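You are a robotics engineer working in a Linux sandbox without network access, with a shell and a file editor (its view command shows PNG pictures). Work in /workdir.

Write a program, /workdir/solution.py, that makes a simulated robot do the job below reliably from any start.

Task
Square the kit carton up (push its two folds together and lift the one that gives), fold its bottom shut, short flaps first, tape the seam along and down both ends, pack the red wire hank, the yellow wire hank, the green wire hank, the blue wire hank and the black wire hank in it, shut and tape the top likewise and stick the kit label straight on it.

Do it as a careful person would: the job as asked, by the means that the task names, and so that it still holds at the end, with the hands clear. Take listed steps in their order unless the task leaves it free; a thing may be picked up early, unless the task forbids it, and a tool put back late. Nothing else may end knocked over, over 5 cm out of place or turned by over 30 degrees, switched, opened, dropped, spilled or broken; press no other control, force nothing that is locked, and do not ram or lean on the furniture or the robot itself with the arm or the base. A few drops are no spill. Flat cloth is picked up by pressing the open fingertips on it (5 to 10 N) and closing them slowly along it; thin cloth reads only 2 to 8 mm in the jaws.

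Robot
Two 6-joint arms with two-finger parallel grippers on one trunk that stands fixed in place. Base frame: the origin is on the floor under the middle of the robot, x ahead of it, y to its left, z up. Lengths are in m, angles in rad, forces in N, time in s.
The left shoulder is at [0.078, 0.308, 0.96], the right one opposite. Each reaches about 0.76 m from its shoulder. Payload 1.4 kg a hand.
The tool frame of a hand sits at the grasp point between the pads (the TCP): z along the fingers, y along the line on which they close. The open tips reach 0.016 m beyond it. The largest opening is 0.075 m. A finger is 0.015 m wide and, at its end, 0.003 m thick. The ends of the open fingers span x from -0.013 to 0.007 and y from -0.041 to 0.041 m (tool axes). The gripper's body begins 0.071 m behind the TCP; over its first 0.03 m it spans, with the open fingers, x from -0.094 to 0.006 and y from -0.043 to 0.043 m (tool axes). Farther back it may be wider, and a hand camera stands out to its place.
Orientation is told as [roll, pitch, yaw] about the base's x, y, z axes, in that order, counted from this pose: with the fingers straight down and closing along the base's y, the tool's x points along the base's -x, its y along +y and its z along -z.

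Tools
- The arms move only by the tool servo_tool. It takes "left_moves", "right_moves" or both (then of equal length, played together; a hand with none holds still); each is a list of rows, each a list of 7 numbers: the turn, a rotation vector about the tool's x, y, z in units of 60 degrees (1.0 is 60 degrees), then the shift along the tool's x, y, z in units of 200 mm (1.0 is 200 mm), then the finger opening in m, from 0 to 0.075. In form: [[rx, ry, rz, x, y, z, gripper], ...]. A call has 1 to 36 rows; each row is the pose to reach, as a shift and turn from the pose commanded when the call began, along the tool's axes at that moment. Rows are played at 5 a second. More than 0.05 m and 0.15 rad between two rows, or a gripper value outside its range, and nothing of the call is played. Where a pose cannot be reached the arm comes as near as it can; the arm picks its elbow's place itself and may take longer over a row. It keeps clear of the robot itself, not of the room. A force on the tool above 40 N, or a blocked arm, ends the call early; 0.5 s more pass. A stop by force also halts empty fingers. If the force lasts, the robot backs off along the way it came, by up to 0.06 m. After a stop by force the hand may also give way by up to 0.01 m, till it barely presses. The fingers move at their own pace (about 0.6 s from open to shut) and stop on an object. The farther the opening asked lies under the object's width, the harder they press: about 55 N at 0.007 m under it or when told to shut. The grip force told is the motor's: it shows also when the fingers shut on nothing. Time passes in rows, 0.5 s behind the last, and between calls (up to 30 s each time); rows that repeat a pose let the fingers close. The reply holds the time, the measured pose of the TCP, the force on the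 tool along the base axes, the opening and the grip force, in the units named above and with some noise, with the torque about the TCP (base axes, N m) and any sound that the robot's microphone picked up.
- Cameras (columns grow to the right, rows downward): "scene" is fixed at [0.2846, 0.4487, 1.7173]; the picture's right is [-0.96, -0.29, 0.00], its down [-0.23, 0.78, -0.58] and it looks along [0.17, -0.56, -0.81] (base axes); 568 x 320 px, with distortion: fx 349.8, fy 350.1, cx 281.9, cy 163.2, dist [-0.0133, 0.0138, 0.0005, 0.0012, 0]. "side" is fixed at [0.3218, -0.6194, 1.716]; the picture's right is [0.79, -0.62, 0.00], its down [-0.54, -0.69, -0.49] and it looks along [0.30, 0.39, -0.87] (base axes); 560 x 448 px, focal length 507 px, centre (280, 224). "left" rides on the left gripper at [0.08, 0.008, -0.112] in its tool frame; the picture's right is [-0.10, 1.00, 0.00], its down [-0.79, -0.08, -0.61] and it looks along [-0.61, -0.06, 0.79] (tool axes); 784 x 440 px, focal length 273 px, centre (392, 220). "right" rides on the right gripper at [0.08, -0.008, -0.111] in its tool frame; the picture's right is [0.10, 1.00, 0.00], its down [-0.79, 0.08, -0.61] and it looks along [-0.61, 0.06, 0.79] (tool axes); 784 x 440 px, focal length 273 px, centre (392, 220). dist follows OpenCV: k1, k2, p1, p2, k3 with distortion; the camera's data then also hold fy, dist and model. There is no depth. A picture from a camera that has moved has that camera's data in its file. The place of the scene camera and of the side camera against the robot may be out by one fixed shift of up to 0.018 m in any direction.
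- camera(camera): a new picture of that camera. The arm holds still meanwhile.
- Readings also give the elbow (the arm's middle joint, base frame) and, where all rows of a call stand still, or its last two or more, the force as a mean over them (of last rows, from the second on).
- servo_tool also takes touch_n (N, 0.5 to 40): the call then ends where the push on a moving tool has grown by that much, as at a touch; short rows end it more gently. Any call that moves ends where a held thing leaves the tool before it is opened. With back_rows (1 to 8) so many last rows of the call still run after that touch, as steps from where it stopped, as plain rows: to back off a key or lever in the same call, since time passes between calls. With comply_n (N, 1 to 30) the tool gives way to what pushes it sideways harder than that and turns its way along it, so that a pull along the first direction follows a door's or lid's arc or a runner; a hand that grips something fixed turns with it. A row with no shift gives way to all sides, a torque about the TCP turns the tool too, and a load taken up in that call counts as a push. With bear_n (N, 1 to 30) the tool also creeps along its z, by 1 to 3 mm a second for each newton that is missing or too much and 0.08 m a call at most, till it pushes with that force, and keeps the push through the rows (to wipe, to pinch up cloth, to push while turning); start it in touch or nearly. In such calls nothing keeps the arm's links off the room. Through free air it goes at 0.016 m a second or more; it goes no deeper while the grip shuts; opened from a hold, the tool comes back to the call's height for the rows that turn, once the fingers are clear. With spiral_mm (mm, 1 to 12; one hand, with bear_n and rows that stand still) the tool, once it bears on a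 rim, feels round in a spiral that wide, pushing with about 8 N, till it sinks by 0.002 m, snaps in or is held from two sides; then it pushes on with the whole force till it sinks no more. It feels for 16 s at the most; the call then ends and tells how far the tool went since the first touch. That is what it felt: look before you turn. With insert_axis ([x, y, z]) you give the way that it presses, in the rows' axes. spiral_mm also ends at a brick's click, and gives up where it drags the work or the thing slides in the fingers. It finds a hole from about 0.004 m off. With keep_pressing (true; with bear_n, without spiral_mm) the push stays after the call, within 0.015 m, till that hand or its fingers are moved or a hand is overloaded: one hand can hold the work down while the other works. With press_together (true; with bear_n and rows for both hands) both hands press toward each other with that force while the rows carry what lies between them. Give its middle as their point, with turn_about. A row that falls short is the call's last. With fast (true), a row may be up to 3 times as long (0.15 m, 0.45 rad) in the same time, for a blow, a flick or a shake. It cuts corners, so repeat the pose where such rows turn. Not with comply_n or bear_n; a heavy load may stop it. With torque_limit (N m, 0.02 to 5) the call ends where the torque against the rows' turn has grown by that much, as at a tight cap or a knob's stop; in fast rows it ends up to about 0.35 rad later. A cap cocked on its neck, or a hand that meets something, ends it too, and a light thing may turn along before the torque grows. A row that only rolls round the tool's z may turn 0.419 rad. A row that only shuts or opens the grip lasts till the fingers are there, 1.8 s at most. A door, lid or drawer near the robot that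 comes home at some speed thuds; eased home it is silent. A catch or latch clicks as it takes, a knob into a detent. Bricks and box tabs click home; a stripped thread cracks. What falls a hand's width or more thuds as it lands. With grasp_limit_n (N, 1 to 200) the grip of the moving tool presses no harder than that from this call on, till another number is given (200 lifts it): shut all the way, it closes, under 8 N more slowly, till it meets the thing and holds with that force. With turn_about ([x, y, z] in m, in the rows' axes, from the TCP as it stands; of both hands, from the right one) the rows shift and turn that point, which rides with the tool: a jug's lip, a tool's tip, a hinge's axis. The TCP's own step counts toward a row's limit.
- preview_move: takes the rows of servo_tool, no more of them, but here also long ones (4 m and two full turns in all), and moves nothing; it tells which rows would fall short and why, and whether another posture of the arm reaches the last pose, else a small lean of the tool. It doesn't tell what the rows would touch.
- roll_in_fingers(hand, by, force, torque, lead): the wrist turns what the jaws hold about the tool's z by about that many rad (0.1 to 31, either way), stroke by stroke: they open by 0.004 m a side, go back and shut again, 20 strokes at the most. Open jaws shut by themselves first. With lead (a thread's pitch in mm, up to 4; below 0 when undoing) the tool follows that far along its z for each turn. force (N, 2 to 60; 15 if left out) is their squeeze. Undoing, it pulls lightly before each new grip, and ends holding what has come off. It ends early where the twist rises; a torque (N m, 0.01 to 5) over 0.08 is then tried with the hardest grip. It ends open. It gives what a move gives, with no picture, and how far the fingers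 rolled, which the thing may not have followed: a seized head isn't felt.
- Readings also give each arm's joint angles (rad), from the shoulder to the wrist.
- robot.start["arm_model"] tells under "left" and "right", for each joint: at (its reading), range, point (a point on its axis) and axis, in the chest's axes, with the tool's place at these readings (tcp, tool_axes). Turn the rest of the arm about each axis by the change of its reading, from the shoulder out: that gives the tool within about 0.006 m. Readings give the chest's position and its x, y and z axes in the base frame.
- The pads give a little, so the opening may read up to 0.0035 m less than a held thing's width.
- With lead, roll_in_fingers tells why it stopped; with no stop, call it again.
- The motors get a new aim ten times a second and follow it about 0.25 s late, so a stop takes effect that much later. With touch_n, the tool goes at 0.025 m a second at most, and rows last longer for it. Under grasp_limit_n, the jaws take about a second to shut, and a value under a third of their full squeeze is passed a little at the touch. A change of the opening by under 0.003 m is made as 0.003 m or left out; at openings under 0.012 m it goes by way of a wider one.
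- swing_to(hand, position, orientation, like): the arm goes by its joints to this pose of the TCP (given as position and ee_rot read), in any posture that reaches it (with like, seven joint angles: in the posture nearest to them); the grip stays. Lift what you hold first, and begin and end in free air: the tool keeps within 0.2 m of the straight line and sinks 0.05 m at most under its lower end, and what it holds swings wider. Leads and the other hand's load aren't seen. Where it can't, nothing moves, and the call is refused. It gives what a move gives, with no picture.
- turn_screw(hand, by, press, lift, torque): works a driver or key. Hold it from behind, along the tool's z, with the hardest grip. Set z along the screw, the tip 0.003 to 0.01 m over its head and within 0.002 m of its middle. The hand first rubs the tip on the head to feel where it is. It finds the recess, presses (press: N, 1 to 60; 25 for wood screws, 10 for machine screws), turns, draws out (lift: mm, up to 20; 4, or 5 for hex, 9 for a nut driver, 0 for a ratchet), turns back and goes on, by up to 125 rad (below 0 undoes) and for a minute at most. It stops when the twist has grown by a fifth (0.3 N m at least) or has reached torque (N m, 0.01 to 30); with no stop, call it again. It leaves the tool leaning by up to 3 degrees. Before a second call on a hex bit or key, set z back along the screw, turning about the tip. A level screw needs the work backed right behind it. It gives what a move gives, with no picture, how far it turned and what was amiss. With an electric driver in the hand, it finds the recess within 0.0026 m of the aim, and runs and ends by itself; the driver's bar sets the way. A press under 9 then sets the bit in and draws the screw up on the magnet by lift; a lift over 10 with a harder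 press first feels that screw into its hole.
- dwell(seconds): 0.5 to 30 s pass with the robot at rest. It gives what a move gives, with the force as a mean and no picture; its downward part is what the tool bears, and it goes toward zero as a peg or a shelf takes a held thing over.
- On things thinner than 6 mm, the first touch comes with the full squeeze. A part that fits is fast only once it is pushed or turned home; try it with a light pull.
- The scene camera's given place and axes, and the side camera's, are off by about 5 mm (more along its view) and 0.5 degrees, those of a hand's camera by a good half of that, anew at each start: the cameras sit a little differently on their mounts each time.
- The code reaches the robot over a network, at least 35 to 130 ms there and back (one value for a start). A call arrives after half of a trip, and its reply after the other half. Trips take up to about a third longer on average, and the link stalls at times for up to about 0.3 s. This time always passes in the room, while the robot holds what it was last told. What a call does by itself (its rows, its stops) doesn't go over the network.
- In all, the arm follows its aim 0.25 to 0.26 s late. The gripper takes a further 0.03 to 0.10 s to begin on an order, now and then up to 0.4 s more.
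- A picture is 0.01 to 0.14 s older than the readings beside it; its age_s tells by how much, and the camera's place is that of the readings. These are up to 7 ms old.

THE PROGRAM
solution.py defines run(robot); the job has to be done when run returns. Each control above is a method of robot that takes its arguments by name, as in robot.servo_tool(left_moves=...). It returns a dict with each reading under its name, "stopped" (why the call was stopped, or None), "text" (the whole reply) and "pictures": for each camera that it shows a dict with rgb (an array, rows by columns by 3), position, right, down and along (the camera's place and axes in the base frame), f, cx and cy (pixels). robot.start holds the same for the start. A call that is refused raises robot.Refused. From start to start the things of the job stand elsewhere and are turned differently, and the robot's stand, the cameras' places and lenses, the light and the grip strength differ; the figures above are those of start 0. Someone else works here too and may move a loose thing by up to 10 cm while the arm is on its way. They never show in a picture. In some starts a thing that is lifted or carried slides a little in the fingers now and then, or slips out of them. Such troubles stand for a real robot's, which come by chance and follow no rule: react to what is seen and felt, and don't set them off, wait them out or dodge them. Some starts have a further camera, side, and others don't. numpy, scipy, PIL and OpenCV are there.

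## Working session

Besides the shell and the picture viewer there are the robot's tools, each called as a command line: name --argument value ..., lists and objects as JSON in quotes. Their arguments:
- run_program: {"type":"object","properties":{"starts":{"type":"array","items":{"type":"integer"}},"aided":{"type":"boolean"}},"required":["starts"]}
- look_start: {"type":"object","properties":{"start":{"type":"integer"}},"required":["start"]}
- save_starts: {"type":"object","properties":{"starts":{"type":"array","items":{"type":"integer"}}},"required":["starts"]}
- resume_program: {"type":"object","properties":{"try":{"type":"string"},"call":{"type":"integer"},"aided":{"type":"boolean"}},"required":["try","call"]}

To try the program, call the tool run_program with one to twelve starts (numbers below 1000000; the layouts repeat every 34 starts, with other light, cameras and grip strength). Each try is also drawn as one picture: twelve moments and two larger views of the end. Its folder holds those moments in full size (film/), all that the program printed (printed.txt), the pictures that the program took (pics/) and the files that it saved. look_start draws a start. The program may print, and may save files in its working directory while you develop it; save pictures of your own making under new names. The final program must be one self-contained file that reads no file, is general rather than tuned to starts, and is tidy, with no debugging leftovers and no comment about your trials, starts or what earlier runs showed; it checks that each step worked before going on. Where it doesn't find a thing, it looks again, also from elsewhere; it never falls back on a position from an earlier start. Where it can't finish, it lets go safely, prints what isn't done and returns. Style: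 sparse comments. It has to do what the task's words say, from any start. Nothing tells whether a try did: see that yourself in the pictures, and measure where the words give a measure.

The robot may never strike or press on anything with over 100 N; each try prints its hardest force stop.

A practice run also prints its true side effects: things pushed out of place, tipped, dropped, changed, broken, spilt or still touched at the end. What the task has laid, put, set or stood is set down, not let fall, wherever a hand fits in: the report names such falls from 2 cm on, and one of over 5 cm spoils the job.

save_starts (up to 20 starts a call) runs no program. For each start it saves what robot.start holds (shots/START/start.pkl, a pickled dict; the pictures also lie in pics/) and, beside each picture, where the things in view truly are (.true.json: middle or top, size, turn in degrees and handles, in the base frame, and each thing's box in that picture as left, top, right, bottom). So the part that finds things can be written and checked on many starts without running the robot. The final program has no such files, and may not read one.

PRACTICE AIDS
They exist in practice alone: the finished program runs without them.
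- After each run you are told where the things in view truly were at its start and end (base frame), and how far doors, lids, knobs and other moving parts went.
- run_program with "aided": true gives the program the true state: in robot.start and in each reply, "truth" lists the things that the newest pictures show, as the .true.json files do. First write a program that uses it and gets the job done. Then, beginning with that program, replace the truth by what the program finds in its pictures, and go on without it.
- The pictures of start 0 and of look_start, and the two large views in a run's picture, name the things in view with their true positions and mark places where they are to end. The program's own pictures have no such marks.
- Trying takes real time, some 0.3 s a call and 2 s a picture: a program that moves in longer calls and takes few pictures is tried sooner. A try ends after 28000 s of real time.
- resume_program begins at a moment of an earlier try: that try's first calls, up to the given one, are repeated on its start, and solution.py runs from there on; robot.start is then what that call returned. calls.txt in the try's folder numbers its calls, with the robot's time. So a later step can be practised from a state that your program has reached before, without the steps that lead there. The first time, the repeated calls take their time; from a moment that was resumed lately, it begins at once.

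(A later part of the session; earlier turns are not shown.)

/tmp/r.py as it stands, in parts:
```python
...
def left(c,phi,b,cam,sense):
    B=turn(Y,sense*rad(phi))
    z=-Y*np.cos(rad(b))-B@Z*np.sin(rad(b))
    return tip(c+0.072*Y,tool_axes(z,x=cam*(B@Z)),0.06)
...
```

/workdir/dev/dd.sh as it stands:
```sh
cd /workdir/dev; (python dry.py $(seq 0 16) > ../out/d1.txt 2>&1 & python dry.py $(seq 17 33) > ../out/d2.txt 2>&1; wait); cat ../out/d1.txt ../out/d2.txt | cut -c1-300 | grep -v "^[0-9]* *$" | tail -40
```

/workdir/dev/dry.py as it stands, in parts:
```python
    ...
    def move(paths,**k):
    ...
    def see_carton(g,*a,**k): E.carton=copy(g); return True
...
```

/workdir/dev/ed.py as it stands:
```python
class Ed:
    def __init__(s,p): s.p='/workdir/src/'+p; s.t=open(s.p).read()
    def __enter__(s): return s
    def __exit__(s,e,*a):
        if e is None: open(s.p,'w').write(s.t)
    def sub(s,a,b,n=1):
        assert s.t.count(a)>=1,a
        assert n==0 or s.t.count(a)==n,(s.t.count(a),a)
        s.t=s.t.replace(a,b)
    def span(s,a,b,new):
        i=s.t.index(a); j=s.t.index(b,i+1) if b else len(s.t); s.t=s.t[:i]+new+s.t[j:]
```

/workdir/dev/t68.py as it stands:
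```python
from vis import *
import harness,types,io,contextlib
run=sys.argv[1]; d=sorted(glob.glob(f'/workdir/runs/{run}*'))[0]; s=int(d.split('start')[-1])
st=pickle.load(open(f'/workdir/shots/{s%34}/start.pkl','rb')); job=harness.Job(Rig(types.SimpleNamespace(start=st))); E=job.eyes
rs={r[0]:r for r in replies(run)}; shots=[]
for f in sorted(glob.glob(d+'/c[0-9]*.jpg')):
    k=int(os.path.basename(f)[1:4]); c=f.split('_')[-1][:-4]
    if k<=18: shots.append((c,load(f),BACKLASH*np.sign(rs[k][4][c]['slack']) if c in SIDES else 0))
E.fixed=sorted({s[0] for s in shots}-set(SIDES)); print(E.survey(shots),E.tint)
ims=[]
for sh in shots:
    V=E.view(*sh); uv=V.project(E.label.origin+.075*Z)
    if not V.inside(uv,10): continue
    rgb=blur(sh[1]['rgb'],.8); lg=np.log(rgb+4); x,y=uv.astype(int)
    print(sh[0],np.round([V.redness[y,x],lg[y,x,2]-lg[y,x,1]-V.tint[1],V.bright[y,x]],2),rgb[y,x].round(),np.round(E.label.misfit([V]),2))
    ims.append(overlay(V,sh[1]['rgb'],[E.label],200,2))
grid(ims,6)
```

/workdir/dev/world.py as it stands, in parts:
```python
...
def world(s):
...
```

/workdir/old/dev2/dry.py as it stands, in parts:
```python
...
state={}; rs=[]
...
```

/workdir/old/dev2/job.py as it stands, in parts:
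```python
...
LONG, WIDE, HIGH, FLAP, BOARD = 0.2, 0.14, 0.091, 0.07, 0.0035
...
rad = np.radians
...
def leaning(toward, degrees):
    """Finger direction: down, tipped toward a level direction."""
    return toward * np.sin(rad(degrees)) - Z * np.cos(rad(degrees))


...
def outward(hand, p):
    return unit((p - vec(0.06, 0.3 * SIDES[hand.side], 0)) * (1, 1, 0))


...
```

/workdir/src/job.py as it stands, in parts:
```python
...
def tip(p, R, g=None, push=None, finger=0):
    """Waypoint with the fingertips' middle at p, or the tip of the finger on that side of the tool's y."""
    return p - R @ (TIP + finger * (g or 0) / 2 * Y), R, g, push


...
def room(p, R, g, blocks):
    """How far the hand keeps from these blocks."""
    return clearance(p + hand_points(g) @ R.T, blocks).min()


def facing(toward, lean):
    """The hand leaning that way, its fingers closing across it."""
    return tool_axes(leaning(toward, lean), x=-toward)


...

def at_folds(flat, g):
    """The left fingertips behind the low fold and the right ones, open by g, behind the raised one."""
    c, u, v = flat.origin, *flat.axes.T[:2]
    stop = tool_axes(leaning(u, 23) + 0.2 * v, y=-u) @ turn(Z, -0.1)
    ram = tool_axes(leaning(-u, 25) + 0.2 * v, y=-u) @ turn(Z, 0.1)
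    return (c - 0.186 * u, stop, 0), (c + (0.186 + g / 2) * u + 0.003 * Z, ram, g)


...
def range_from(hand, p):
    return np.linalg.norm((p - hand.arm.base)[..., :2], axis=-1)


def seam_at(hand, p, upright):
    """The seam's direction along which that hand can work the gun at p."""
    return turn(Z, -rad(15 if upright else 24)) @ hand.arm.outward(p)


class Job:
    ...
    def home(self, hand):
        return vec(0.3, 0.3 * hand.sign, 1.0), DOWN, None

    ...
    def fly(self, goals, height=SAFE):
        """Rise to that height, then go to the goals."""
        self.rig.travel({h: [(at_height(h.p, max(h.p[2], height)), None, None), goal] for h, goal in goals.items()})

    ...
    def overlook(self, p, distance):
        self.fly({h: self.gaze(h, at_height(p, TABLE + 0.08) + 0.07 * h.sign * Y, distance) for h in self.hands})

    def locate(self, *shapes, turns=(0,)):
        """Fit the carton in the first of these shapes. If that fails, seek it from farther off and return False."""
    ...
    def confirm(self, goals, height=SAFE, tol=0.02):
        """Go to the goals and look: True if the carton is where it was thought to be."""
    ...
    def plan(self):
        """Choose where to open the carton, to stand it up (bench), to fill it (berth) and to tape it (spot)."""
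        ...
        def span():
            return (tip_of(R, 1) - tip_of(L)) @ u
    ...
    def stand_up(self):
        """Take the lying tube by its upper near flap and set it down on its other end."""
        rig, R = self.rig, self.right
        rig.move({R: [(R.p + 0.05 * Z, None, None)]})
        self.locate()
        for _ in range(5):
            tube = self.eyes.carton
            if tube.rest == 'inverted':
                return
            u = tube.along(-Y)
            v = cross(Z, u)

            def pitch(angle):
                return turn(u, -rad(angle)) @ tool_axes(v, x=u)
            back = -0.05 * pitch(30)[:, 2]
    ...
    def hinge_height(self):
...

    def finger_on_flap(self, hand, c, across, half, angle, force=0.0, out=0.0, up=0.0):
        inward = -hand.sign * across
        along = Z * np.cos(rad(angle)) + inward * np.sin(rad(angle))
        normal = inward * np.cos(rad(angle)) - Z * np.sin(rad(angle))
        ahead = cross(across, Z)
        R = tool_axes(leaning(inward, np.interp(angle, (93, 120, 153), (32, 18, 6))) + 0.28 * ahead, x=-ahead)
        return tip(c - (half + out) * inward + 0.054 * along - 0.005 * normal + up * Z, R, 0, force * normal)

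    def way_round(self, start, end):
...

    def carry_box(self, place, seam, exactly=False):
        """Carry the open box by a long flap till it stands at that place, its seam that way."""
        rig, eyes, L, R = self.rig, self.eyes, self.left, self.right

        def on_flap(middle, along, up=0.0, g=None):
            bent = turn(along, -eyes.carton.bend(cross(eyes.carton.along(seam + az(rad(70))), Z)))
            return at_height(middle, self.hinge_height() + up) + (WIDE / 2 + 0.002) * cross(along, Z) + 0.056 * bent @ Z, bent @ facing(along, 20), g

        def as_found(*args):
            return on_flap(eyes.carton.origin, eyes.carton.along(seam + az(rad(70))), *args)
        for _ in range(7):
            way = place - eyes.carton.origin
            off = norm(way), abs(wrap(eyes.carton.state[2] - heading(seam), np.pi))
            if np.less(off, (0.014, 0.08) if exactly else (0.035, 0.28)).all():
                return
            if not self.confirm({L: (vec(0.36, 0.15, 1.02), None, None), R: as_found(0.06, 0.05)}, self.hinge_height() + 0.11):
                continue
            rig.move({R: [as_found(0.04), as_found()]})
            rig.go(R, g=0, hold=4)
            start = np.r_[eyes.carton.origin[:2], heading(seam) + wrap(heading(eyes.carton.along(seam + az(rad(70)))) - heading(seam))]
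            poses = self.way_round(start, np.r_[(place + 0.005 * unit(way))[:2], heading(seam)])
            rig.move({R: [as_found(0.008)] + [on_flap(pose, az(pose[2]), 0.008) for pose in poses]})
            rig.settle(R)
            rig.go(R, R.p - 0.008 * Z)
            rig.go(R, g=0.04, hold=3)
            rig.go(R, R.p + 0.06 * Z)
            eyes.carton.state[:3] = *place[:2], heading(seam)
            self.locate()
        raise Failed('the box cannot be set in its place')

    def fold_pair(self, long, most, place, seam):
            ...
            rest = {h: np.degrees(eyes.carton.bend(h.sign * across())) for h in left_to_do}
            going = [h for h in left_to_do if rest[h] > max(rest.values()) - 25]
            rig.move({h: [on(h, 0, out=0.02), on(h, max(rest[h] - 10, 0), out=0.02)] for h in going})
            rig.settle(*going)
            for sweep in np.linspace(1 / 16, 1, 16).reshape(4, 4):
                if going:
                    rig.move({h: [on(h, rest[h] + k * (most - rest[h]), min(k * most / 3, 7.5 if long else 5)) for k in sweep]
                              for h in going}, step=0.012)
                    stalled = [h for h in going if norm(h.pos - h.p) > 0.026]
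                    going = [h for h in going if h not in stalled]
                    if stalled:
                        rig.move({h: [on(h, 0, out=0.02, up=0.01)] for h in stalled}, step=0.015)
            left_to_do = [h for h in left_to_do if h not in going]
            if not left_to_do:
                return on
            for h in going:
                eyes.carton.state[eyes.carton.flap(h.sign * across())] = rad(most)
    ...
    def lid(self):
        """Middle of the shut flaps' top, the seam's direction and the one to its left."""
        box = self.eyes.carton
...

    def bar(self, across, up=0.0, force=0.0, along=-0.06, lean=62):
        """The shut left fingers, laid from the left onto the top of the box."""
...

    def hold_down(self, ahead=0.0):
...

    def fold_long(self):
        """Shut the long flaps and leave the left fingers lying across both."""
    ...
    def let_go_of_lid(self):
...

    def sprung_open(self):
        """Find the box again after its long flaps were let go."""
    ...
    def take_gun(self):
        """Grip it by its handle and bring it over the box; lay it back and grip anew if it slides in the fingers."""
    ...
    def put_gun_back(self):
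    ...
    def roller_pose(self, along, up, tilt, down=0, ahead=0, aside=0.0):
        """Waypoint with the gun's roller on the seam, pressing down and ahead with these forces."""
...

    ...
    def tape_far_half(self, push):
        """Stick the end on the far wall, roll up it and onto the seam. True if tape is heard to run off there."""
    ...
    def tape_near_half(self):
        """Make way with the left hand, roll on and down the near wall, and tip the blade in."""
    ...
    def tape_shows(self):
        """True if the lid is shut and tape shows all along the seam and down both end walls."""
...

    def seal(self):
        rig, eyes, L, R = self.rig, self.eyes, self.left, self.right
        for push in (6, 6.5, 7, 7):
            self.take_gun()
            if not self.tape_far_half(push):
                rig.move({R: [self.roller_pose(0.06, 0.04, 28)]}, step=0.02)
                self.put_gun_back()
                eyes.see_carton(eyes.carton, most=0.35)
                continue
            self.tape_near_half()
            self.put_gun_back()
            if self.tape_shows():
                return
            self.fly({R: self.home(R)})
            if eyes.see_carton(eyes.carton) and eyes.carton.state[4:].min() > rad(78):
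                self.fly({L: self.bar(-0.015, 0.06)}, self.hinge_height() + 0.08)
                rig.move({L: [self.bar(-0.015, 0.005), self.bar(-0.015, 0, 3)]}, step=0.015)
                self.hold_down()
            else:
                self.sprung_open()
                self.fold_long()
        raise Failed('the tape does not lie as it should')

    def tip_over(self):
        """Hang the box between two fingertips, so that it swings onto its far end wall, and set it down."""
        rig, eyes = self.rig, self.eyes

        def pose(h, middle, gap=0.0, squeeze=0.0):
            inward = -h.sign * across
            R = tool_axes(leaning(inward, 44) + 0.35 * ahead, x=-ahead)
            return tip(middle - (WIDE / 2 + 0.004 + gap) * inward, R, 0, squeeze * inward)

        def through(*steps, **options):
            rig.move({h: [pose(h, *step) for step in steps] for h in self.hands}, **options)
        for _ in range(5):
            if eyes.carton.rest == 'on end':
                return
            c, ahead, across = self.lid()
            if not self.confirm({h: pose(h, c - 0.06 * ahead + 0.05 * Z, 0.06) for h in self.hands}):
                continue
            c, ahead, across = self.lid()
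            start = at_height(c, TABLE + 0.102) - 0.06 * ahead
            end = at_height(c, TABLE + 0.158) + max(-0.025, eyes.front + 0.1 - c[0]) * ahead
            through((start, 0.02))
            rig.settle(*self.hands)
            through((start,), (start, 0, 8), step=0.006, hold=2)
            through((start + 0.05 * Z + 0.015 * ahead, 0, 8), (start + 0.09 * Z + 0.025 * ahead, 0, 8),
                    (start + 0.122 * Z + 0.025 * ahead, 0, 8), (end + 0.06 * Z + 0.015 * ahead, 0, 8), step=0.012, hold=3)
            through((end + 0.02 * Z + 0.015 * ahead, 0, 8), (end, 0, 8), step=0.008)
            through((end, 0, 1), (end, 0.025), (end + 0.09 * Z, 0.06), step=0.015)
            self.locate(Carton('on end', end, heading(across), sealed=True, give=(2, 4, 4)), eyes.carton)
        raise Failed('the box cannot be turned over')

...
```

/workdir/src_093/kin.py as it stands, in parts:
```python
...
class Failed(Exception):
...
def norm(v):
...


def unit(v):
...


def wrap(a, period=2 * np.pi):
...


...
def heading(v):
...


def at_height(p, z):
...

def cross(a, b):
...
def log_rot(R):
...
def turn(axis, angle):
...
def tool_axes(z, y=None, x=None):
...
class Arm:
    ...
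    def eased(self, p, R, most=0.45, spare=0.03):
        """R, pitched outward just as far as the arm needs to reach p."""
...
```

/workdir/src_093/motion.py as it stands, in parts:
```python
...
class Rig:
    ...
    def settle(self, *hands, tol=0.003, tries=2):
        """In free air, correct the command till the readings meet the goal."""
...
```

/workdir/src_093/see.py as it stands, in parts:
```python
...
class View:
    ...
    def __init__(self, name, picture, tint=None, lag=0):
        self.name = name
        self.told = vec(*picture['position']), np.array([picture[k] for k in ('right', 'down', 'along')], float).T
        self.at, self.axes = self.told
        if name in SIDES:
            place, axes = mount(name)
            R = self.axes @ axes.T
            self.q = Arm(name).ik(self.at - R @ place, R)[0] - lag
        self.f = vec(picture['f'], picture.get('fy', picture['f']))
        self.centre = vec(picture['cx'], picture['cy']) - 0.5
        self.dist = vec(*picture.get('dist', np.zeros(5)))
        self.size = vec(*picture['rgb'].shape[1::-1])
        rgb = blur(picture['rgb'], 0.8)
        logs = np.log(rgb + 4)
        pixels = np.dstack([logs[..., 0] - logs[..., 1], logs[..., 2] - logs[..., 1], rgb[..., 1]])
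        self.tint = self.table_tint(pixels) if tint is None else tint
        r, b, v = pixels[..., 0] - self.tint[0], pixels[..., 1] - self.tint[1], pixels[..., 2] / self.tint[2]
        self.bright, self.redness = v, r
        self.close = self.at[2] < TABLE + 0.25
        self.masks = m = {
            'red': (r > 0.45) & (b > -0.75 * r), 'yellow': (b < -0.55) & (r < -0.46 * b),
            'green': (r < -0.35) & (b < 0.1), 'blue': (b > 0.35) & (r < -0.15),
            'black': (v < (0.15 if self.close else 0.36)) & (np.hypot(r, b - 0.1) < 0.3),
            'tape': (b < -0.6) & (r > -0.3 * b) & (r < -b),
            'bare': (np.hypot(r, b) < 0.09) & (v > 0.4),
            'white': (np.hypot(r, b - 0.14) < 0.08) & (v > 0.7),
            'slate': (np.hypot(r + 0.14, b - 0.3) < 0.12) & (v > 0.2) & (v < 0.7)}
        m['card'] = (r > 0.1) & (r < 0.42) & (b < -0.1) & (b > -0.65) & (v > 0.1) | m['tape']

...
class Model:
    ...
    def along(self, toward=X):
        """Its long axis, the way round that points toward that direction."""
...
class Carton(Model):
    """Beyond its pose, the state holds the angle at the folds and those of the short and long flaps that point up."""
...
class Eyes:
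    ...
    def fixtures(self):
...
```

```bash
cd /workdir; cat src/kin.py; cat dev/sum.py
```

```text
import cv2
import numpy as np
from scipy.spatial.transform import Rotation

X, Y, Z = np.eye(3)
LEVEL = X + Y
DOWN = np.diag([-1.0, 1.0, -1.0])
TABLE = 0.74
rad = np.radians


class Failed(Exception):
    pass


def vec(*a):
    return np.array(a, float)


def norm(v):
    return float(np.linalg.norm(v))


def unit(v):
    return np.asarray(v, float) / (norm(v) + 1e-12)


def wrap(a, period=2 * np.pi):
    return (a + period / 2) % period - period / 2


def az(angle):
    return vec(np.cos(angle), np.sin(angle), 0)


def heading(v):
    return float(np.arctan2(v[1], v[0]))


def at_height(p, z):
    return vec(p[0], p[1], z)


def cross(a, b):
    return vec(a[1] * b[2] - a[2] * b[1], a[2] * b[0] - a[0] * b[2], a[0] * b[1] - a[1] * b[0])


def exp_rot(rv):
    return cv2.Rodrigues(np.asarray(rv, float))[0]


def log_rot(R):
    return Rotation.from_matrix(R).as_rotvec()


def turn(axis, angle):
    return exp_rot(unit(axis) * angle)


def from_rpy(rpy):
    return Rotation.from_euler('xyz', rpy).as_matrix() @ DOWN


def to_rpy(R):
    return Rotation.from_matrix(R @ DOWN).as_euler('xyz')


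def tool_axes(z, y=None, x=None):
    z = unit(z)
    if y is None:
        y = cross(z, x)
    y = unit(y - z * np.dot(y, z))
    return np.column_stack([cross(y, z), y, z])


def leaning(toward, degrees):
    """Finger direction: down, tipped toward a level direction."""
    return toward * np.sin(rad(degrees)) - Z * np.cos(rad(degrees))


SIDES = {'left': 1, 'right': -1}
UPPER, FORE, FORE_BEND, WRIST = 0.264, 0.25224, 0.24017, 0.074
WRIST_TO_TCP = vec(0.044, 0.0, 0.1663)
Q_LOW = vec(-2.58, -1.536, 0.035, -1.536, -1.536, -2.06)
Q_HIGH = vec(2.58, 2.059, 3.054, 1.536, 1.536, 2.06)
FLEX = vec(0, 0.027, 0, 0.055, 0.08, 0)


def levers(q):
    """The lever of the hand's weight about each joint."""
    pitch = q[1] + q[2] + q[3]
    wrist = (WRIST + 0.06 * np.cos(q[4])) * np.sin(pitch) + 0.012 * np.cos(pitch)
    elbow = wrist + FORE * np.sin(q[1] + q[2] - FORE_BEND)
    return vec(0, elbow + UPPER * np.sin(q[1]), elbow, wrist, 0.06 * np.sin(q[4]) * np.cos(pitch), 0)


class Arm:
    """Kinematics in the motors' angles: as read, or with errors (six joint offsets and a shift) as they truly are."""

    def __init__(self, side, errors=None):
        self.base, self.offset, self.flex = vec(0.06, 0.3 * SIDES[side], 0.96), np.zeros(6), 0
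        if errors is not None:
            self.offset, self.flex = errors[:6] - 0.25 * FLEX * np.eye(6)[1], FLEX
            self.base = self.base + errors[6:] + errors[3] * vec(0.24, 0, -0.044) + errors[4] * 0.13 * Y

    def true(self, q):
        return q + self.offset + self.flex * levers(q)

    def chain(self, q):
        """Shoulder, elbow, two wrist points, the TCP and the tool's axes."""
        q = self.true(q)
        out = az(q[0])
        pts = [self.base + 0.02 * out]
        pitch = q[1] + q[2] + q[3]
        for length, a in ((UPPER, q[1]), (FORE, q[1] + q[2] - FORE_BEND), (WRIST, pitch)):
            pts.append(pts[-1] + length * (np.sin(a) * out + np.cos(a) * Z))
        R = exp_rot(Z * q[0]) @ exp_rot(Y * pitch) @ exp_rot(X * q[4]) @ exp_rot(Z * q[5])
        return pts + [pts[-1] + R @ WRIST_TO_TCP], R

    def tcp(self, q):
        pts, R = self.chain(q)
        return pts[4], R

    def ik(self, p, R):
        """Joint angles and their least distance from a limit (below 0: out of reach)."""
        w = p - R @ WRIST_TO_TCP - self.base
        yaw = heading(w)
        M = exp_rot(-Z * yaw) @ R
        pitch = np.arctan2(M[0, 2], M[2, 2]) % (2 * np.pi)
        r = np.hypot(w[0], w[1]) - 0.02 - WRIST * np.sin(pitch)
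        h = w[2] - WRIST * np.cos(pitch)
        d = np.hypot(r, h)
        bend = np.arccos(min(max((d * d - UPPER ** 2 - FORE ** 2) / (2 * UPPER * FORE), -1), 1))
        q1 = np.arctan2(r, h) - np.arctan2(FORE * np.sin(bend), UPPER + FORE * np.cos(bend))
        q2 = bend + FORE_BEND
        q = vec(yaw, q1, q2, wrap(pitch - q1 - q2), -np.arcsin(min(max(M[1, 2], -1), 1)),
                np.arctan2(M[1, 0], M[1, 1])) - self.offset
        q -= self.flex * levers(q)
        return q, min((q - Q_LOW).min(), (Q_HIGH - q).min(), 8 * (UPPER + FORE - d))

    def outward(self, p):
        return unit((p - self.base) * LEVEL)

    def eased(self, p, R, most=0.45, spare=0.03):
        """R, pitched outward just as far as the arm needs to reach p."""
        across = cross(Z, self.outward(p))
        best, best_margin = R, self.ik(p, R)[1]
        for angle in np.arange(0.02, most, 0.02):
            if best_margin >= spare:
                break
            pitched = turn(across, -angle) @ R
            margin = self.ik(p, pitched)[1]
            if margin > best_margin + 0.005:
                best, best_margin = pitched, margin
        return best

    def jacobian(self, q):
        pts, R = self.chain(q)
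        q = self.true(q)
        across = cross(Z, az(q[0]))
        axes = [Z, across, across, across, (R @ turn(Z, -q[5]))[:, 0], R[:, 2]]
        pivots = [self.base, *pts[:4], pts[3]]
        return np.array([[*cross(a, pts[4] - c), *a] for a, c in zip(axes, pivots)]).T
import sys,glob,re
# sum.py RUN [v]: one line a step
for d in sorted(glob.glob(f'/workdir/runs/{sys.argv[1]}*')):
    try: L=open(d+'/log.txt').read().split('\n')
    except OSError: print(d,'no log'); continue
    o=d.split('/')[-1]+':'; fits=[]; t=0
    def flush():
        global o,fits
        if fits: o+=f' [{len(fits)}x s{min(f[0] for f in fits)} m{max(f[1] for f in fits)*100:.0f}]'
        fits=[]
    for l in L:
        m=re.match(r'#\d+ t(\d+)',l); t=m[1] if m else t
        if l.startswith('=='): flush(); o+=' '+l[3:] if l[3:] not in('report','plan','survey','finish') else ''
        elif l.startswith('CHECKP'): flush(); o+='@'+l.split()[1] if not o.endswith('@'+l.split()[1]) else ''
        elif l.startswith('Carton'):
            m=re.search(r'\] (\d+) \[(\S+) +(\S+?) *\]$',l); fits.append((int(m[1]),max(float(m[2]),float(m[3]))))
        elif l.startswith(('Gun','Label')): o+=' '+l[0]+re.search(r'\] (\d+ \[.*)$',l)[1].replace('0.','.')
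        elif l.startswith(('cover','heard','skew','survey','Failed','kin.Failed','left','right')) or 'Error' in l: o+=' {'+re.sub(r' +',' ',l.split(' butt')[0]).replace('0.','.')+'}'
        elif 'STOP' in l: o+=' STOP'+l.split()[0]+':'+l.split()[2]
        elif 'out of reach' in l: o+=' REACH'+l.split()[0]+':'+l.split()[2]+'('+(re.findall(r'row \d+: ([^;)]*)',l) or [''])[0][:40]+')'
        elif 'REFUSED' in l: o+=' REFUSED'+l.split()[0]
        elif l.startswith('#') and ('thud' in l or 'held' in l or 'left the' in l): o+=' !'+l.split()[0]+':'+l.split()[2]
    flush(); print(o,'t',t,'\n')
```

```bash
cd /workdir/dev; python - <<'E'
from ed import Ed
with Ed('see.py') as e:
    e.sub("'white': (np.hypot(r, b - 0.14) < 0.08) & (v > 0.7),","'white': (np.hypot(r, b - 0.14) < 0.08) & (v > 0.7) | (rgb[..., 2] > 235) & (v > 1.15),")
E
for r in 093_start37 093_start17 093_start56 093_start39; do python t68.py $r 2>&1 | cut -c1-150 | head -22; done
```

```text
survey 0.753
Carton lying [ 0.519 -0.339] [-57.   1.  -0.   0.   0.   0.] 684 [0. 0.]
Gun  [ 0.655 -0.62 ] [-2.] 102 [0.   0.04]
Label  [ 0.629 -0.012] [24.] 124 [0.13 0.01]
True {'left': array([ -0.122,  -0.037, 179.722], dtype=float32), 'right': array([  0.089,  -0.169, 172.615], dtype=float32), 'scene': array([ -0.031, 
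left [-0.06  0.04  1.39] [208. 249. 249.] [0.15 0.  ]
right [-0.11 -0.03  0.13] [22. 22. 17.] [0.19 0.03]
left [-0.18  0.21  0.06] [ 8. 12. 14.] [0.5 0.5]
right [-0.09  0.1   1.45] [249. 250. 234.] [0.26 0.02]
left [0.   0.03 1.41] [225. 253. 253.] [0.02 0.  ]
left [-0.02  0.04  1.41] [221. 254. 254.] [0.06 0.  ]
right [0.17 0.29 0.01] [2. 1. 1.] [0.31 0.17]
right [-0.09  0.1   1.43] [245. 246. 231.] [0.16 0.02]
scene [-0.06  0.08  1.39] [209. 230. 228.] [0.09 0.03]
side [-0.03  0.09  1.42] [202. 210. 209.] [0.1  0.05]
survey 0.857
Carton lying [ 0.489 -0.31 ] [-96.   1.   0.  -0.  -0.   0.] 651 [0.   0.01]
Gun  [ 0.573 -0.59 ] [16.] 81 [0.   0.03]
Label  [0.7   0.046] [-22.] 96 [0.1  0.01]
True {'left': array([ -0.006,  -0.106, 157.531], dtype=float32), 'right': array([ -0.005,  -0.094, 174.813], dtype=float32), 'scene': array([  0.009, 
left [0.01 0.11 0.02] [3. 3. 3.] [0.5 0.5]
right [-0.13  0.06  0.99] [151. 173. 168.] [0.19 0.  ]
left [0.01 0.11 0.03] [4. 4. 4.] [0.5 0.5]
right [-0.07  0.08  1.33] [215. 232. 229.] [0.08 0.  ]
left [-0.08  0.07  1.42] [206. 224. 216.] [0.08 0.03]
left [-0.02  0.1   1.47] [226. 232. 230.] [0.08 0.01]
right [0.01 0.09 0.01] [1. 1. 1.] [0.99 0.02]
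right [-0.04  0.1   1.44] [241. 251. 252.] [0.11 0.  ]
scene [-0.08  0.08  1.29] [187. 201. 195.] [0.1 0. ]
side [-0.05  0.08  1.45] [212. 238. 241.] [0.09 0.01]
survey 0.836
Carton lying [ 0.512 -0.226] [-121.    1.    0.   -0.   -0.   -0.] 628 [0.01 0.01]
Gun  [ 0.575 -0.499] [31.] 123 [0.   0.04]
Label  [0.714 0.099] [27.] 71 [0.07 0.02]
True {'left': array([ -0.014,  -0.098, 127.082], dtype=float32), 'right': array([ -0.013,  -0.092, 147.431], dtype=float32), 'scene': array([  0.048, 
left [-0.05  0.03  0.03] [4. 4. 4.] [0.28 0.05]
right [-0.08  0.09  1.23] [164. 181. 181.] [0.   0.07]
left [-0.02  0.07  1.46] [179. 185. 180.] [0.22 0.01]
right [-0.1   0.08  1.43] [189. 211. 208.] [0.05 0.04]
right [0.01 0.09 0.01] [2. 2. 2.] [0.5 0.5]
right [-0.04  0.12  1.54] [214. 227. 233.] [0.17 0.05]
scene [-0.06  0.09  1.44] [199. 200. 190.] [0.13 0.  ]
side [-0.07  0.07  1.49] [199. 213. 205.] [0.1  0.01]
survey 0.728
Carton lying [ 0.541 -0.213] [ 4.  1.  0.  0. -0.  0.] 829 [0. 0.]
Gun  [ 0.487 -0.491] [27.] 173 [0.   0.03]
Label  [0.584 0.064] [-8.] 148 [0.08 0.03]
True {'left': array([  0.008,  -0.173, 133.523], dtype=float32), 'right': array([ -0.008,  -0.136, 138.393], dtype=float32), 'scene': array([ -0.051, 
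left [-0.1   0.1   1.55] [188. 206. 192.] [0.1  0.09]
right [-0.07  0.11  1.54] [197. 213. 208.] [0.08 0.01]
left [-0.01  0.17  0.05] [7. 7. 7.] [0.75 0.04]
right [-0.09  0.09  1.47] [183. 203. 194.] [0.08 0.03]
left [-0.08  0.11  1.61] [200. 215. 202.] [0.08 0.04]
left [-0.03  0.13  1.76] [228. 234. 224.] [0.07 0.02]
right [-0.19 -0.12  0.05] [5. 7. 4.] [0.5 0.5]
left [-0.02  0.14  1.59] [209. 213. 206.] [0.1  0.12]
right [-0.04  0.13  1.68] [221. 233. 231.] [0.04 0.01]
scene [-0.06  0.08  1.38] [164. 184. 179.] [0.   0.01]
side [-0.06  0.12  1.85] [200. 214. 207.] [0.07 0.02]
```

```bash
cd /workdir/dev; python - <<'E'
from ed import Ed
with Ed('job.py') as e:
    e.sub("""        return tip(c - (half + out) * inward + 0.054 * along - 0.005 * normal + up * Z, R, 0, force * normal)
""","""        p = c - (half + out) * inward + 0.054 * along - 0.005 * normal + up * Z
        return tip(p, hand.arm.eased(tip(p, R)[0], R, spare=0.15), 0, force * normal)
""")
    e.sub("stalled = [h for h in going if norm(h.pos - h.p) > 0.026]",
          "stalled = [h for h in going if max((h.p - h.pos) @ unit(h.push[:3]), h.pos[2] - h.p[2]) > 0.022]")
    e.sub('''def at_folds(flat, g):''','''def at_wall(hand, middle, ahead, gap=0.0, squeeze=0.0):
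    """Waypoint with the fingertips at the box's long wall on the hand's side."""
    inward = -hand.sign * cross(Z, ahead)
    return tip(middle - (WIDE / 2 + 0.004 + gap) * inward, tool_axes(leaning(inward, 44) + 0.35 * ahead, x=-ahead), 0, squeeze * inward)


def at_folds(flat, g):''')
    e.span('''        def pose(h, middle, gap=0.0, squeeze=0.0):''','''        for _ in range(5):
            if eyes.carton.rest == 'on end':''','''        def through(*steps, **options):
            rig.move({h: [at_wall(h, middle, ahead, *more) for middle, *more in steps] for h in self.hands}, **options)
''')
    e.sub("if not self.confirm({h: pose(h, c - 0.06 * ahead + 0.05 * Z, 0.06) for h in self.hands}):","if not self.confirm({h: at_wall(h, c - 0.06 * ahead + 0.05 * Z, ahead, 0.06) for h in self.hands}):")
    e.sub('''    def carry_box(self, place, seam, exactly=False):''','''    def shove_box(self, place, seam):
        """Slide the box between two fingertips, as its long flaps lie too low for a grip."""
        rig, (c, ahead, _) = self.rig, self.lid()
        if not self.confirm({h: at_wall(h, c + 0.08 * Z, ahead, 0.06) for h in self.hands}):
            return
        c, ahead, _ = self.lid()
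        turning = wrap(heading(seam) - heading(ahead), np.pi)
        start, end, turned = c - 0.03 * Z, at_height(place, c[2] - 0.03), turn(Z, turning) @ ahead
        rig.move({h: [at_wall(h, start, ahead, 0.02)] for h in self.hands})
        rig.settle(*self.hands)
        rig.move({h: [at_wall(h, start, ahead), at_wall(h, start, ahead, 0, 5), at_wall(h, end, turned, 0, 5)] for h in self.hands}, step=0.006, hold=2)
        rig.move({h: [at_wall(h, end, turned, 0, 1), at_wall(h, end, turned, 0.025), at_wall(h, end + 0.11 * Z, turned, 0.06)] for h in self.hands}, step=0.015)
        self.eyes.carton.state[:3] = *place[:2], self.eyes.carton.state[2] + turning
        self.locate()

    def carry_box(self, place, seam, exactly=False):''')
    e.sub('''                return
            if not self.confirm({L: (vec(0.36, 0.15, 1.02), None, None), R: as_found(0.06, 0.05)}''','''                return
            if eyes.carton.state[[5, 7]].max() > rad(25):
                self.shove_box(place, seam)
                continue
            if not self.confirm({L: (vec(0.36, 0.15, 1.02), None, None), R: as_found(0.06, 0.05)}''')
    e.span('''    def seal(self):''','''    def tip_over(self):''','''    def seal(self):
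        rig, eyes, L, R = self.rig, self.eyes, self.left, self.right
        for push in (6, 6.5, 7, 7):
            self.take_gun()
            if self.tape_far_half(push):
                self.tape_near_half()
                self.put_gun_back()
                if self.tape_shows():
                    return
            else:
                rig.move({R: [self.roller_pose(0.06, 0.04, 28)]}, step=0.02)
                self.put_gun_back()
                if eyes.see_carton(eyes.carton, most=0.35) and norm(eyes.carton.origin - self.spot) < 0.025:
                    continue
                self.let_go_of_lid()
            self.overlook(eyes.carton.origin, 0.27)
            if eyes.see_carton(eyes.carton) and eyes.carton.state[4:].min() > rad(78):
                self.carry_box(self.spot, seam_at(R, self.spot, eyes.carton.sealed), exactly=True)
                self.fly({L: self.bar(-0.015, 0.06), R: self.home(R)}, self.hinge_height() + 0.08)
                rig.move({L: [self.bar(-0.015, 0.005), self.bar(-0.015, 0, 3)]}, step=0.015)
                self.hold_down()
            else:
                self.sprung_open()
                self.fold_long()
        raise Failed('the tape does not lie as it should')

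''')
E
cat world.py; cat > t69.py <<'E'
from dry import *
# easing applied in finger_on_flap, and reach of shove and far look
import job as jm
for s in map(int,sys.argv[1:]) if sys.argv[1:] else range(34):
    J=world(s)
    with contextlib.redirect_stdout(io.StringIO()): J.plan()
    o=f'{s} {J.spot[:2]} '
    for rest,place,seam,long,most in (('inverted',J.bench,Y,0,157),('inverted',J.spot,seam_at(J.right,J.spot,0),1,92),('upright',J.berth,-J.left.arm.outward(J.berth),0,157),('upright',J.spot,seam_at(J.right,J.spot,1),1,92)):
        J.eyes.carton=B=Carton(rest,place,heading(seam)); across=cross(Z,B.along()) if long else B.along(Y)
        for h in J.hands:
            es=[];ms=[]
            for a in np.linspace(0,most,12):
                c=at_height(place,J.hinge_height()); old=h.arm.eased
                h.arm.eased=lambda p,R,**k:R; R0=J.finger_on_flap(h,c,across,(WIDE if long else LONG)/2,a)[1]; del h.arm.eased
                p,R=J.finger_on_flap(h,c,across,(WIDE if long else LONG)/2,a)[:2]; es.append(np.degrees(norm(log_rot(R0.T@R)))); ms.append(h.arm.ik(p,R)[1])
            o+=f' {max(es):.0f}/{min(ms)*100:.0f}'
        o+=' |'
        if long:
            c,s_,w=J.lid(); R=J.right
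            o+=' sh'+' '.join(f'{min(h.arm.ik(*at_wall(h,c+dz*Z+d,s_,g)[:2])[1] for dz,g in ((.08,.06),(-.03,0),(-.03,.02)) for d in (0*X,-.03*X))*100:.0f}' for h in J.hands)
            beyond,out=c+.16*s_+.06*w+.035*Z,R.arm.outward(c+.16*s_+.06*w); side=turn(out,rad(20))@facing(out,30)@turn(Z,-rad(100))
            o+=f' far{min(R.arm.ik(p,side)[1] for p in (beyond,beyond-.1*s_+.06*Z))*100:.0f} r{room(beyond,side,0,J.eyes.fixtures())*1000:.0f} |'
    print(o)
E
python t69.py
```

```text
"""Offline: a job with true places and rough table edges for each layout."""
from geo import *
from lay import things
import types
def world(s):
    f=f'/workdir/out/world{s}.pkl'; st=pickle.load(open(f'/workdir/shots/{s}/start.pkl','rb'))
    job=Job(Rig(types.SimpleNamespace(start=st))); E=job.eyes; E.fix={n:np.zeros(15 if n in SIDES else 6) for n in [*SIDES,*E.fixed]}; th=things(s); g=lambda n:[t for t in th if t['name']==n or n in('gun','hank') and n in t['name']]
    if g('kit carton'): t=g('kit carton')[0]; a=rad(t['yaw']); E.carton=flat_at(vec(*t['centre'])+.0715*az(a),a)
    else: E.carton=flat_at(vec(.42,-.2,0),rad(-173))
    if g('gun'): t=g('gun')[0]; a=rad(t['yaw']); E.gun=Gun(*(vec(*t['centre'])+.0345*az(a)+.008*cross(Z,az(a)))[:2],a)
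    else:
        fg=f'/workdir/out/gun{s}.pkl'
        if not os.path.exists(fg): pickle.dump(E.find_gun([E.view(k,p,0) for k,p in st['pictures'].items()]).state,open(fg,'wb'))
        E.gun=Gun(*pickle.load(open(fg,'rb')))
    t=g('kit label')[0]; E.label=Label(*t['centre'][:2],rad(t['yaw']+90))
    E.hanks={c:at_height(t['centre'],HANK_Z) for c,t in zip(COLOURS,g('hank'))}
    if not os.path.exists(f):
        E.map_table([E.view(k,p,0) for k,p in st['pictures'].items()]*4); pickle.dump((E.front,E.side,E.board),open(f,'wb'))
    E.front,E.side,E.board=pickle.load(open(f,'rb'))
    return job
if __name__=='__main__':
    for s in range(34):
        E=world(s).eyes; print(s,np.round([E.front,E.side],2),E.gun.state.round(2),end='; ')
0 [ 0.49 -0.2 ]  0/32 0/59 | 16/19 0/63 | sh12 53 far12 r120 | 0/46 7/16 | 7/16 0/71 | sh60 53 far30 r47 |
1 [ 0.47 -0.14]  0/48 0/61 | 0/18 0/63 | sh69 53 far13 r103 | 0/46 2/15 | 0/48 0/71 | sh106 53 far31 r70 |
2 [ 0.47 -0.14]  0/48 0/61 | 0/18 0/63 | sh69 53 far13 r166 | 0/46 2/15 | 0/48 0/71 | sh106 53 far31 r113 |
3 [ 0.47 -0.14]  0/26 0/58 | 0/18 0/63 | sh69 53 far13 r108 | 0/46 10/15 | 0/48 0/71 | sh106 53 far31 r40 |
4 [ 0.47 -0.14]  0/48 0/61 | 0/18 0/63 | sh69 53 far13 r109 | 0/46 2/15 | 0/48 0/71 | sh106 53 far31 r40 |
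5 [ 0.47 -0.14]  0/48 0/61 | 0/18 0/63 | sh69 53 far13 r131 | 0/46 2/15 | 0/48 0/71 | sh106 53 far31 r62 |
6 [ 0.47 -0.14]  0/48 0/61 | 0/18 0/63 | sh69 53 far13 r119 | 0/46 2/15 | 0/48 0/71 | sh106 53 far31 r47 |
7 [ 0.47 -0.14]  0/48 0/61 | 0/18 0/63 | sh69 53 far13 r176 | 0/46 2/15 | 0/48 0/71 | sh106 53 far31 r156 |
8 [ 0.47 -0.14]  0/48 0/61 | 0/18 0/63 | sh69 53 far13 r112 | 0/46 2/15 | 0/48 0/71 | sh106 53 far31 r41 |
9 [ 0.47 -0.14]  0/48 0/61 | 0/18 0/63 | sh69 53 far13 r137 | 0/46 2/15 | 0/48 0/71 | sh106 53 far31 r74 |
10 [ 0.49 -0.21]  0/59 0/54 | 18/19 0/63 | sh4 52 far14 r83 | 0/46 0/46 | 9/17 0/72 | sh53 53 far31 r15 |
11 [ 0.47 -0.14]  0/48 0/61 | 0/18 0/63 | sh69 53 far13 r88 | 0/46 0/16 | 0/48 0/71 | sh106 53 far31 r38 |
12 [ 0.47 -0.14]  0/48 0/61 | 0/18 0/63 | sh69 53 far13 r97 | 0/46 2/15 | 0/48 0/71 | sh106 53 far31 r62 |
13 [ 0.47 -0.14]  0/48 0/61 | 0/18 0/63 | sh69 53 far13 r115 | 0/46 2/15 | 0/48 0/71 | sh106 53 far31 r48 |
14 [ 0.47 -0.14]  0/48 0/61 | 0/18 0/63 | sh69 53 far13 r119 | 0/46 2/15 | 0/48 0/71 | sh106 53 far31 r66 |
15 [ 0.47 -0.14]  0/48 0/61 | 0/18 0/63 | sh69 53 far13 r86 | 0/46 2/16 | 0/48 0/71 | sh106 53 far31 r34 |
16 [ 0.47 -0.14]  0/48 0/61 | 0/18 0/63 | sh69 53 far13 r122 | 0/46 2/15 | 0/48 0/71 | sh106 53 far31 r49 |
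17 [ 0.47 -0.14]  1/16 0/56 | 0/18 0/63 | sh69 53 far13 r135 | 0/46 18/16 | 0/48 0/71 | sh106 53 far31 r73 |
18 [ 0.44 -0.08]  0/48 0/61 | 0/74 0/63 | sh87 53 far14 r136 | 0/46 2/15 | 0/102 0/72 | sh68 53 far32 r99 |
19 [ 0.47 -0.14]  0/48 0/61 | 0/18 0/63 | sh69 53 far13 r174 | 0/46 2/15 | 0/48 0/71 | sh106 53 far31 r117 |
20 [ 0.47 -0.14]  0/48 0/61 | 0/18 0/63 | sh69 53 far13 r150 | 0/46 2/15 | 0/48 0/71 | sh106 53 far31 r124 |
21 [ 0.44 -0.08]  0/48 0/61 | 0/74 0/63 | sh87 53 far14 r98 | 0/46 2/15 | 0/102 0/72 | sh68 53 far32 r70 |
22 [ 0.47 -0.14]  0/21 0/57 | 0/18 0/63 | sh69 53 far13 r178 | 0/46 14/16 | 0/48 0/71 | sh106 53 far31 r127 |
23 [ 0.47 -0.14]  0/48 0/61 | 0/18 0/63 | sh69 53 far13 r135 | 0/46 2/15 | 0/48 0/71 | sh106 53 far31 r68 |
24 [ 0.47 -0.14]  0/48 0/61 | 0/18 0/63 | sh69 53 far13 r86 | 0/46 2/15 | 0/48 0/71 | sh106 53 far31 r26 |
25 [ 0.47 -0.14]  0/48 0/61 | 0/18 0/63 | sh69 53 far13 r166 | 0/46 2/15 | 0/48 0/71 | sh106 53 far31 r146 |
26 [ 0.44 -0.08]  0/48 0/61 | 0/74 0/63 | sh87 53 far14 r83 | 0/46 0/16 | 0/102 0/72 | sh68 53 far32 r15 |
27 [ 0.45 -0.09]  0/48 0/61 | 0/61 0/62 | sh96 53 far11 r89 | 0/46 2/15 | 0/91 0/71 | sh76 53 far29 r42 |
28 [ 0.47 -0.14]  0/48 0/61 | 0/18 0/63 | sh69 53 far13 r116 | 0/46 2/15 | 0/48 0/71 | sh106 53 far31 r89 |
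29 [ 0.47 -0.14]  0/48 0/61 | 0/18 0/63 | sh69 53 far13 r201 | 0/46 2/15 | 0/48 0/71 | sh106 53 far31 r147 |
30 [ 0.47 -0.14]  0/48 0/61 | 0/18 0/63 | sh69 53 far13 r96 | 0/46 2/15 | 0/48 0/71 | sh106 53 far31 r57 |
31 [ 0.47 -0.13]  0/48 0/61 | 0/24 0/62 | sh76 53 far11 r89 | 0/46 2/15 | 0/54 0/71 | sh101 53 far28 r46 |
32 [ 0.49 -0.21]  0/48 0/61 | 18/19 0/63 | sh4 52 far14 r105 | 0/46 0/23 | 9/17 0/72 | sh53 53 far31 r46 |
33 [ 0.47 -0.14]  0/48 0/61 | 0/18 0/63 | sh69 53 far13 r101 | 0/46 2/15 | 0/48 0/71 | sh106 53 far31 r64 |
```

```bash
cd /workdir/dev; python - <<'E'
from ed import Ed
with Ed('job.py') as e:
    e.sub("""        return tip(p, hand.arm.eased(tip(p, R)[0], R, spare=0.15), 0, force * normal)
""","""        if range_from(hand, p) > 0.55:
            R = hand.arm.eased(tip(p, R)[0], R, spare=0.15)
        return tip(p, R, 0, force * normal)
""")
E
python t69.py 0 10 17 22 32; bash dd.sh; python sum.py 093 | cut -c1-900 | sed -n '1,24p' | grep -v '^$' | cut -c1-420
```

```text
0 [ 0.49 -0.2 ]  0/32 0/59 | 16/19 0/63 | sh12 53 far12 r120 | 0/46 0/-22 | 7/16 0/71 | sh60 53 far30 r47 |
10 [ 0.49 -0.21]  0/59 0/54 | 18/19 0/63 | sh4 52 far14 r83 | 0/46 0/46 | 9/17 0/72 | sh53 53 far31 r15 |
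17 [ 0.47 -0.14]  0/15 0/56 | 0/18 0/63 | sh69 53 far13 r135 | 0/46 0/-34 | 0/48 0/71 | sh106 53 far31 r73 |
22 [ 0.47 -0.14]  0/21 0/57 | 0/18 0/63 | sh69 53 far13 r178 | 0/46 0/-22 | 0/48 0/71 | sh106 53 far31 r127 |
32 [ 0.49 -0.21]  0/48 0/61 | 18/19 0/63 | sh4 52 far14 r105 | 0/46 0/23 | 9/17 0/72 | sh53 53 far31 r46 |
0  fold_pair:529r1/0 Btape_near_half:727r=7 Btape_near_half:729r=6
1   Fsqueeze_open:353r=3 Fsqueeze_open:361r=3 Fsqueeze_open:371r=3 Fsqueeze_open:374r=3 Btape_near_half:729r=7 Btape_near_half:727r=7
2   Btape_near_half:729r=7 Btape_near_half:727r=7
3  fold_pair:529r1/0 Btape_near_half:729r=7 Btape_near_half:727r=7
4   Btape_near_half:729r=7 Btape_near_half:727r=7
5   Fsqueeze_open:353r=3 Fsqueeze_open:361r=3 Fsqueeze_open:371r=3 Fsqueeze_open:374r=3 Btape_near_half:729r=7 Btape_near_half:727r=7
6   Btape_near_half:729r=7 Btape_near_half:727r=7
7   Btape_near_half:729r=7 Btape_near_half:727r=7
8   Btape_near_half:729r=7 Btape_near_half:727r=7
9   Fsqueeze_open:353r=3 Fsqueeze_open:361r=3 Fsqueeze_open:371r=3 Fsqueeze_open:374r=3 Btape_near_half:729r=7 Btape_near_half:727r=7
10   Fsqueeze_open:353r=3 Fsqueeze_open:361r=3 Fsqueeze_open:371r=3 Fsqueeze_open:374r=3 Btape_near_half:729r=6 Bfold_pair:538l=4 Btape_near_half:727r=6
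11   Btape_near_half:729r=7 Btape_near_half:727r=7
12   Fsqueeze_open:353r=3 Fsqueeze_open:361r=3 Fsqueeze_open:371r=3 Fsqueeze_open:374r=3 Btape_near_half:729r=7 Btape_near_half:727r=7
13   Btape_near_half:729r=7 Btape_near_half:727r=7
14   Btape_near_half:729r=7 Btape_near_half:727r=7
15   Ftake_hank:241l=1 Ftake_hank:243l=1 Fsqueeze_open:353r=3 Fsqueeze_open:361r=3 Fsqueeze_open:371r=3 Fsqueeze_open:374r=3 Btape_near_half:729r=7 Btape_near_half:727r=7
16   Btape_near_half:729r=7 Btape_near_half:727r=7
17  put_in:863l1/0 put_in:866l1/0 fold_pair:529r1/25 fold_pair:534r1/0 Btape_near_half:729r=7 Btape_near_half:727r=7
18   Btape_near_half:729r=6 Btape_near_half:727r=6
19   Btape_near_half:729r=7 Btape_near_half:727r=7
20   Fsqueeze_open:353r=3 Fsqueeze_open:361r=3 Fsqueeze_open:371r=3 Fsqueeze_open:374r=3 Btape_near_half:729r=7 Btape_near_half:727r=7
21   Btape_near_half:729r=6 Btape_near_half:727r=6
22  put_in:863l1/0 put_in:866l1/0 fold_pair:529r1/0 Fsqueeze_open:353r=5 Fsqueeze_open:361r=5 Fsqueeze_open:371r=5 Fsqueeze_open:374r=5 Btape_near_half:729r=7 Btape_near_half:727r=7
23   Btape_near_half:729r=7 Btape_near_half:727r=7
24   Btape_near_half:729r=7 Btape_near_half:727r=7
25   Fsqueeze_open:353r=3 Fsqueeze_open:361r=3 Fsqueeze_open:371r=3 Fsqueeze_open:374r=3 Btape_near_half:729r=7 Btape_near_half:727r=7
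26   Fbreak_creases:396l=0 Fbreak_creases:401l=-5 Btape_near_half:729r=6 Btape_near_half:727r=6
27   Btape_near_half:727r=9 Btape_near_half:729r=9
28   Btape_near_half:729r=7 Btape_near_half:727r=7
29   Fsqueeze_open:353r=3 Fsqueeze_open:361r=3 Fsqueeze_open:371r=3 Fsqueeze_open:374r=3 Btape_near_half:729r=7 Btape_near_half:727r=7
30   Fsqueeze_open:353r=3 Fsqueeze_open:361r=3 Fsqueeze_open:371r=3 Fsqueeze_open:374r=3 Btape_near_half:729r=7 Btape_near_half:727r=7
31   Fsqueeze_open:353r=3 Fsqueeze_open:361r=3 Fsqueeze_open:371r=3 Fsqueeze_open:374r=3 Btape_near_half:727r=9 Btape_near_half:729r=10
32   Btape_near_half:729r=6 Btape_near_half:727r=6
33   Fsqueeze_open:353r=3 Fsqueeze_open:361r=3 Fsqueeze_open:371r=3 Fsqueeze_open:374r=3 Btape_near_half:729r=7 Btape_near_half:727r=7
093_start0: {survey .744} G201 [.   .02] L154 [.07 .03] [1x s859 m6]@18 clear_hanks@93 square_up STOP#136:squeeze_open:368 [5x s167 m9]@150 stand_up [3x s161 m3]@171 fold_short [2x s137 m8]@192 fold_long [4x s134 m11]@227 seal G35 [.03 .21] G20 [.16 .3 ] G23 [.3  .24] G39 [.03 .25] G19 [.33 .25] G33 [.02 .25] {kin.Failed: the tape does not lie as it should} [4x s109 m4] t 537 
093_start17: {survey .841} G125 [.   .03] L114 [.1  .01] [1x s834 m0]@18 clear_hanks@74 square_up STOP#102:squeeze_open:368 [3x s161 m5]@116 stand_up [3x s106 m3]@137 fold_short [2x s127 m7]@158 fold_long [4x s92 m7]@193 seal G52 [.02 .12] {cover .947 .37825528} [1x s161 m0]@243 tip_over [2x s121 m7]@258 set_upright [2x s97 m9]@275 pack [5x s123 m9]@384 fold_short [2x s132 m5]@404 fold_long [4x s97 m7]@440 seal G48 [
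093_start36: {survey .841} G257 [.   .05] L94 [.11 .05] [1x s821 m3]@18 clear_hanks@34 square_up STOP#63:squeeze_open:368 [3x s168 m6]@77 stand_up [3x s109 m4]@100 fold_short [2x s137 m4]@119 fold_long [4x s115 m16]@153 seal G65 [.01 .17] {cover 1.0 .2757811} G60 [.   .13] {cover 1.0 .32415712} G69 [.01 .16] {cover 1.0 .30036762} G70 [.01 .13] {cover 1.0 .2909433} {kin.Failed: the tape does not lie as it should} [8x 
093_start37: {survey .712} G208 [.   .04] L108 [.36 .02] {survey .735} G87 [.   .03] L81 [.42 .02] {survey .792} G150 [.02 .03] L61 [.39 .03] {kin.Failed: carton, tape gun and label are not all to be seen} [3x s609 m0] t 97 
093_start38: {survey .769} G187 [.   .05] L145 [.07 .01] [1x s885 m2]@18 clear_hanks@54 square_up STOP#95:squeeze_open:368 [5x s145 m9]@111 stand_up [3x s122 m9]@132 fold_short [2x s129 m3]@151 fold_long [4x s141 m21]@188 seal G56 [.   .19] {cover 1.0 .31801617} G52 [.   .16] {cover 1.0 .29849073} G62 [.   .19] {cover 1.0 .3152355} G62 [.   .15] {cover 1.0 .29951566} {kin.Failed: the tape does not lie as it should} [
093_start39: {survey .725} G251 [.   .03] L175 [.07 .03] [1x s1099 m0]@18 clear_hanks@65 square_up [9x s176 m8]@148 stand_up [3x s160 m12]@169 fold_short [2x s149 m6]@189 fold_long [4x s119 m14]@225 seal G57 [.02 .14] {cover 1.0 .28987116} G54 [.02 .14] {cover 1.0 .29867715} [3x s175 m4]@329 tip_over [2x s106 m7]@345 set_upright [2x s121 m11]@361 pack [5x s107 m7]@456 fold_short [2x s123 m11]@475 fold_long [4x s64 m2
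093_start43: {survey .687} G280 [.07 .04] L192 [.06 .02] [1x s1004 m2]@18 clear_hanks@35 square_up [3x s187 m6]@77 stand_up [3x s152 m9]@98 fold_short [2x s134 m4]@118 fold_long [4x s91 m15]@153 seal G48 [.16 .14] {cover 1.0 .32360366} [1x s165 m8]@198 tip_over [2x s117 m18]@213 set_upright [2x s134 m9]@229 pack REACH#334:put_in:829(the arm can't take that pose from this p) [5x s132 m6]@338 fold_short [2x s143 m6]@35
093_start44: {survey .728} G281 [.   .03] L253 [.11 .02] [1x s823 m1]@18 clear_hanks@51 square_up [9x s159 m8]@137 stand_up [3x s144 m12]@158 fold_short [2x s141 m12]@177 fold_long {kin.Failed: the box cannot be set in its place} [22x s60 m21] t 448 
093_start55: {survey .763} G172 [.   .06] L114 [.13 .04] [1x s830 m0]@18 clear_hanks@18 square_up STOP#46:squeeze_open:368 [3x s152 m2]@62 stand_up [3x s100 m10]@83 fold_short [2x s113 m10]@104 fold_long [4x s75 m10]@139 seal G37 [.   .22] {cover 1.0 .27318984} G35 [.   .22] {cover 1.0 .25236642} G35 [.   .21] {cover 1.0 .30366993} G34 [.   .17] G36 [.   .23] REACH#371:put_gun_back:643(the arm can't take that pose fr
093_start56: {survey .823} G183 [.   .03] L102 [.06 .04] [1x s835 m1]@18 clear_hanks@48 square_up [3x s168 m8]@91 stand_up [3x s126 m7]@114 fold_short [2x s134 m11]@133 fold_long [4x s133 m12]@167 seal G47 [.   .17] {cover 1.0 .36109483} G46 [.01 .2 ] {cover 1.0 .35430914} [3x s167 m5]@273 tip_over [2x s142 m10]@289 set_upright [2x s114 m5]@306 pack [5x s119 m6]@420 fold_short [2x s154 m13]@440 fold_long [4x s108 m14
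093_start59: {survey .67} G281 [.   .05] L128 [.11 .08] [1x s1015 m0]@18 clear_hanks@18 square_up [5x s148 m4]@74 stand_up [3x s95 m8]@96 fold_short [2x s114 m7]@116 fold_long [4x s78 m11]@153 seal G46 [.   .15] {cover 1.0 .2845037} G50 [.  .1] STOP#246:put_gun_back:635 {cover 1.0 .29192132} G2 [.94 .04] G6 [.63 .18] G10 [.63 .19] G12 [.43 .15] G2 [.95 .03] G7 [.64 .14] G3 [.54 .24] G9 [.32 .19] G2 [.94 .03] G8 [.66 
093_start66: {survey .79} G163 [.   .04] L166 [.08 .03] [1x s804 m1]@18 clear_hanks@68 square_up STOP#90:slide_flat:316 [27x s170 m5]@279 stand_up [3x s177 m7]@300 fold_short [2x s172 m6]@319 fold_long {kin.Failed: the long flaps cannot be shut} [22x s66 m40] t 590 
```

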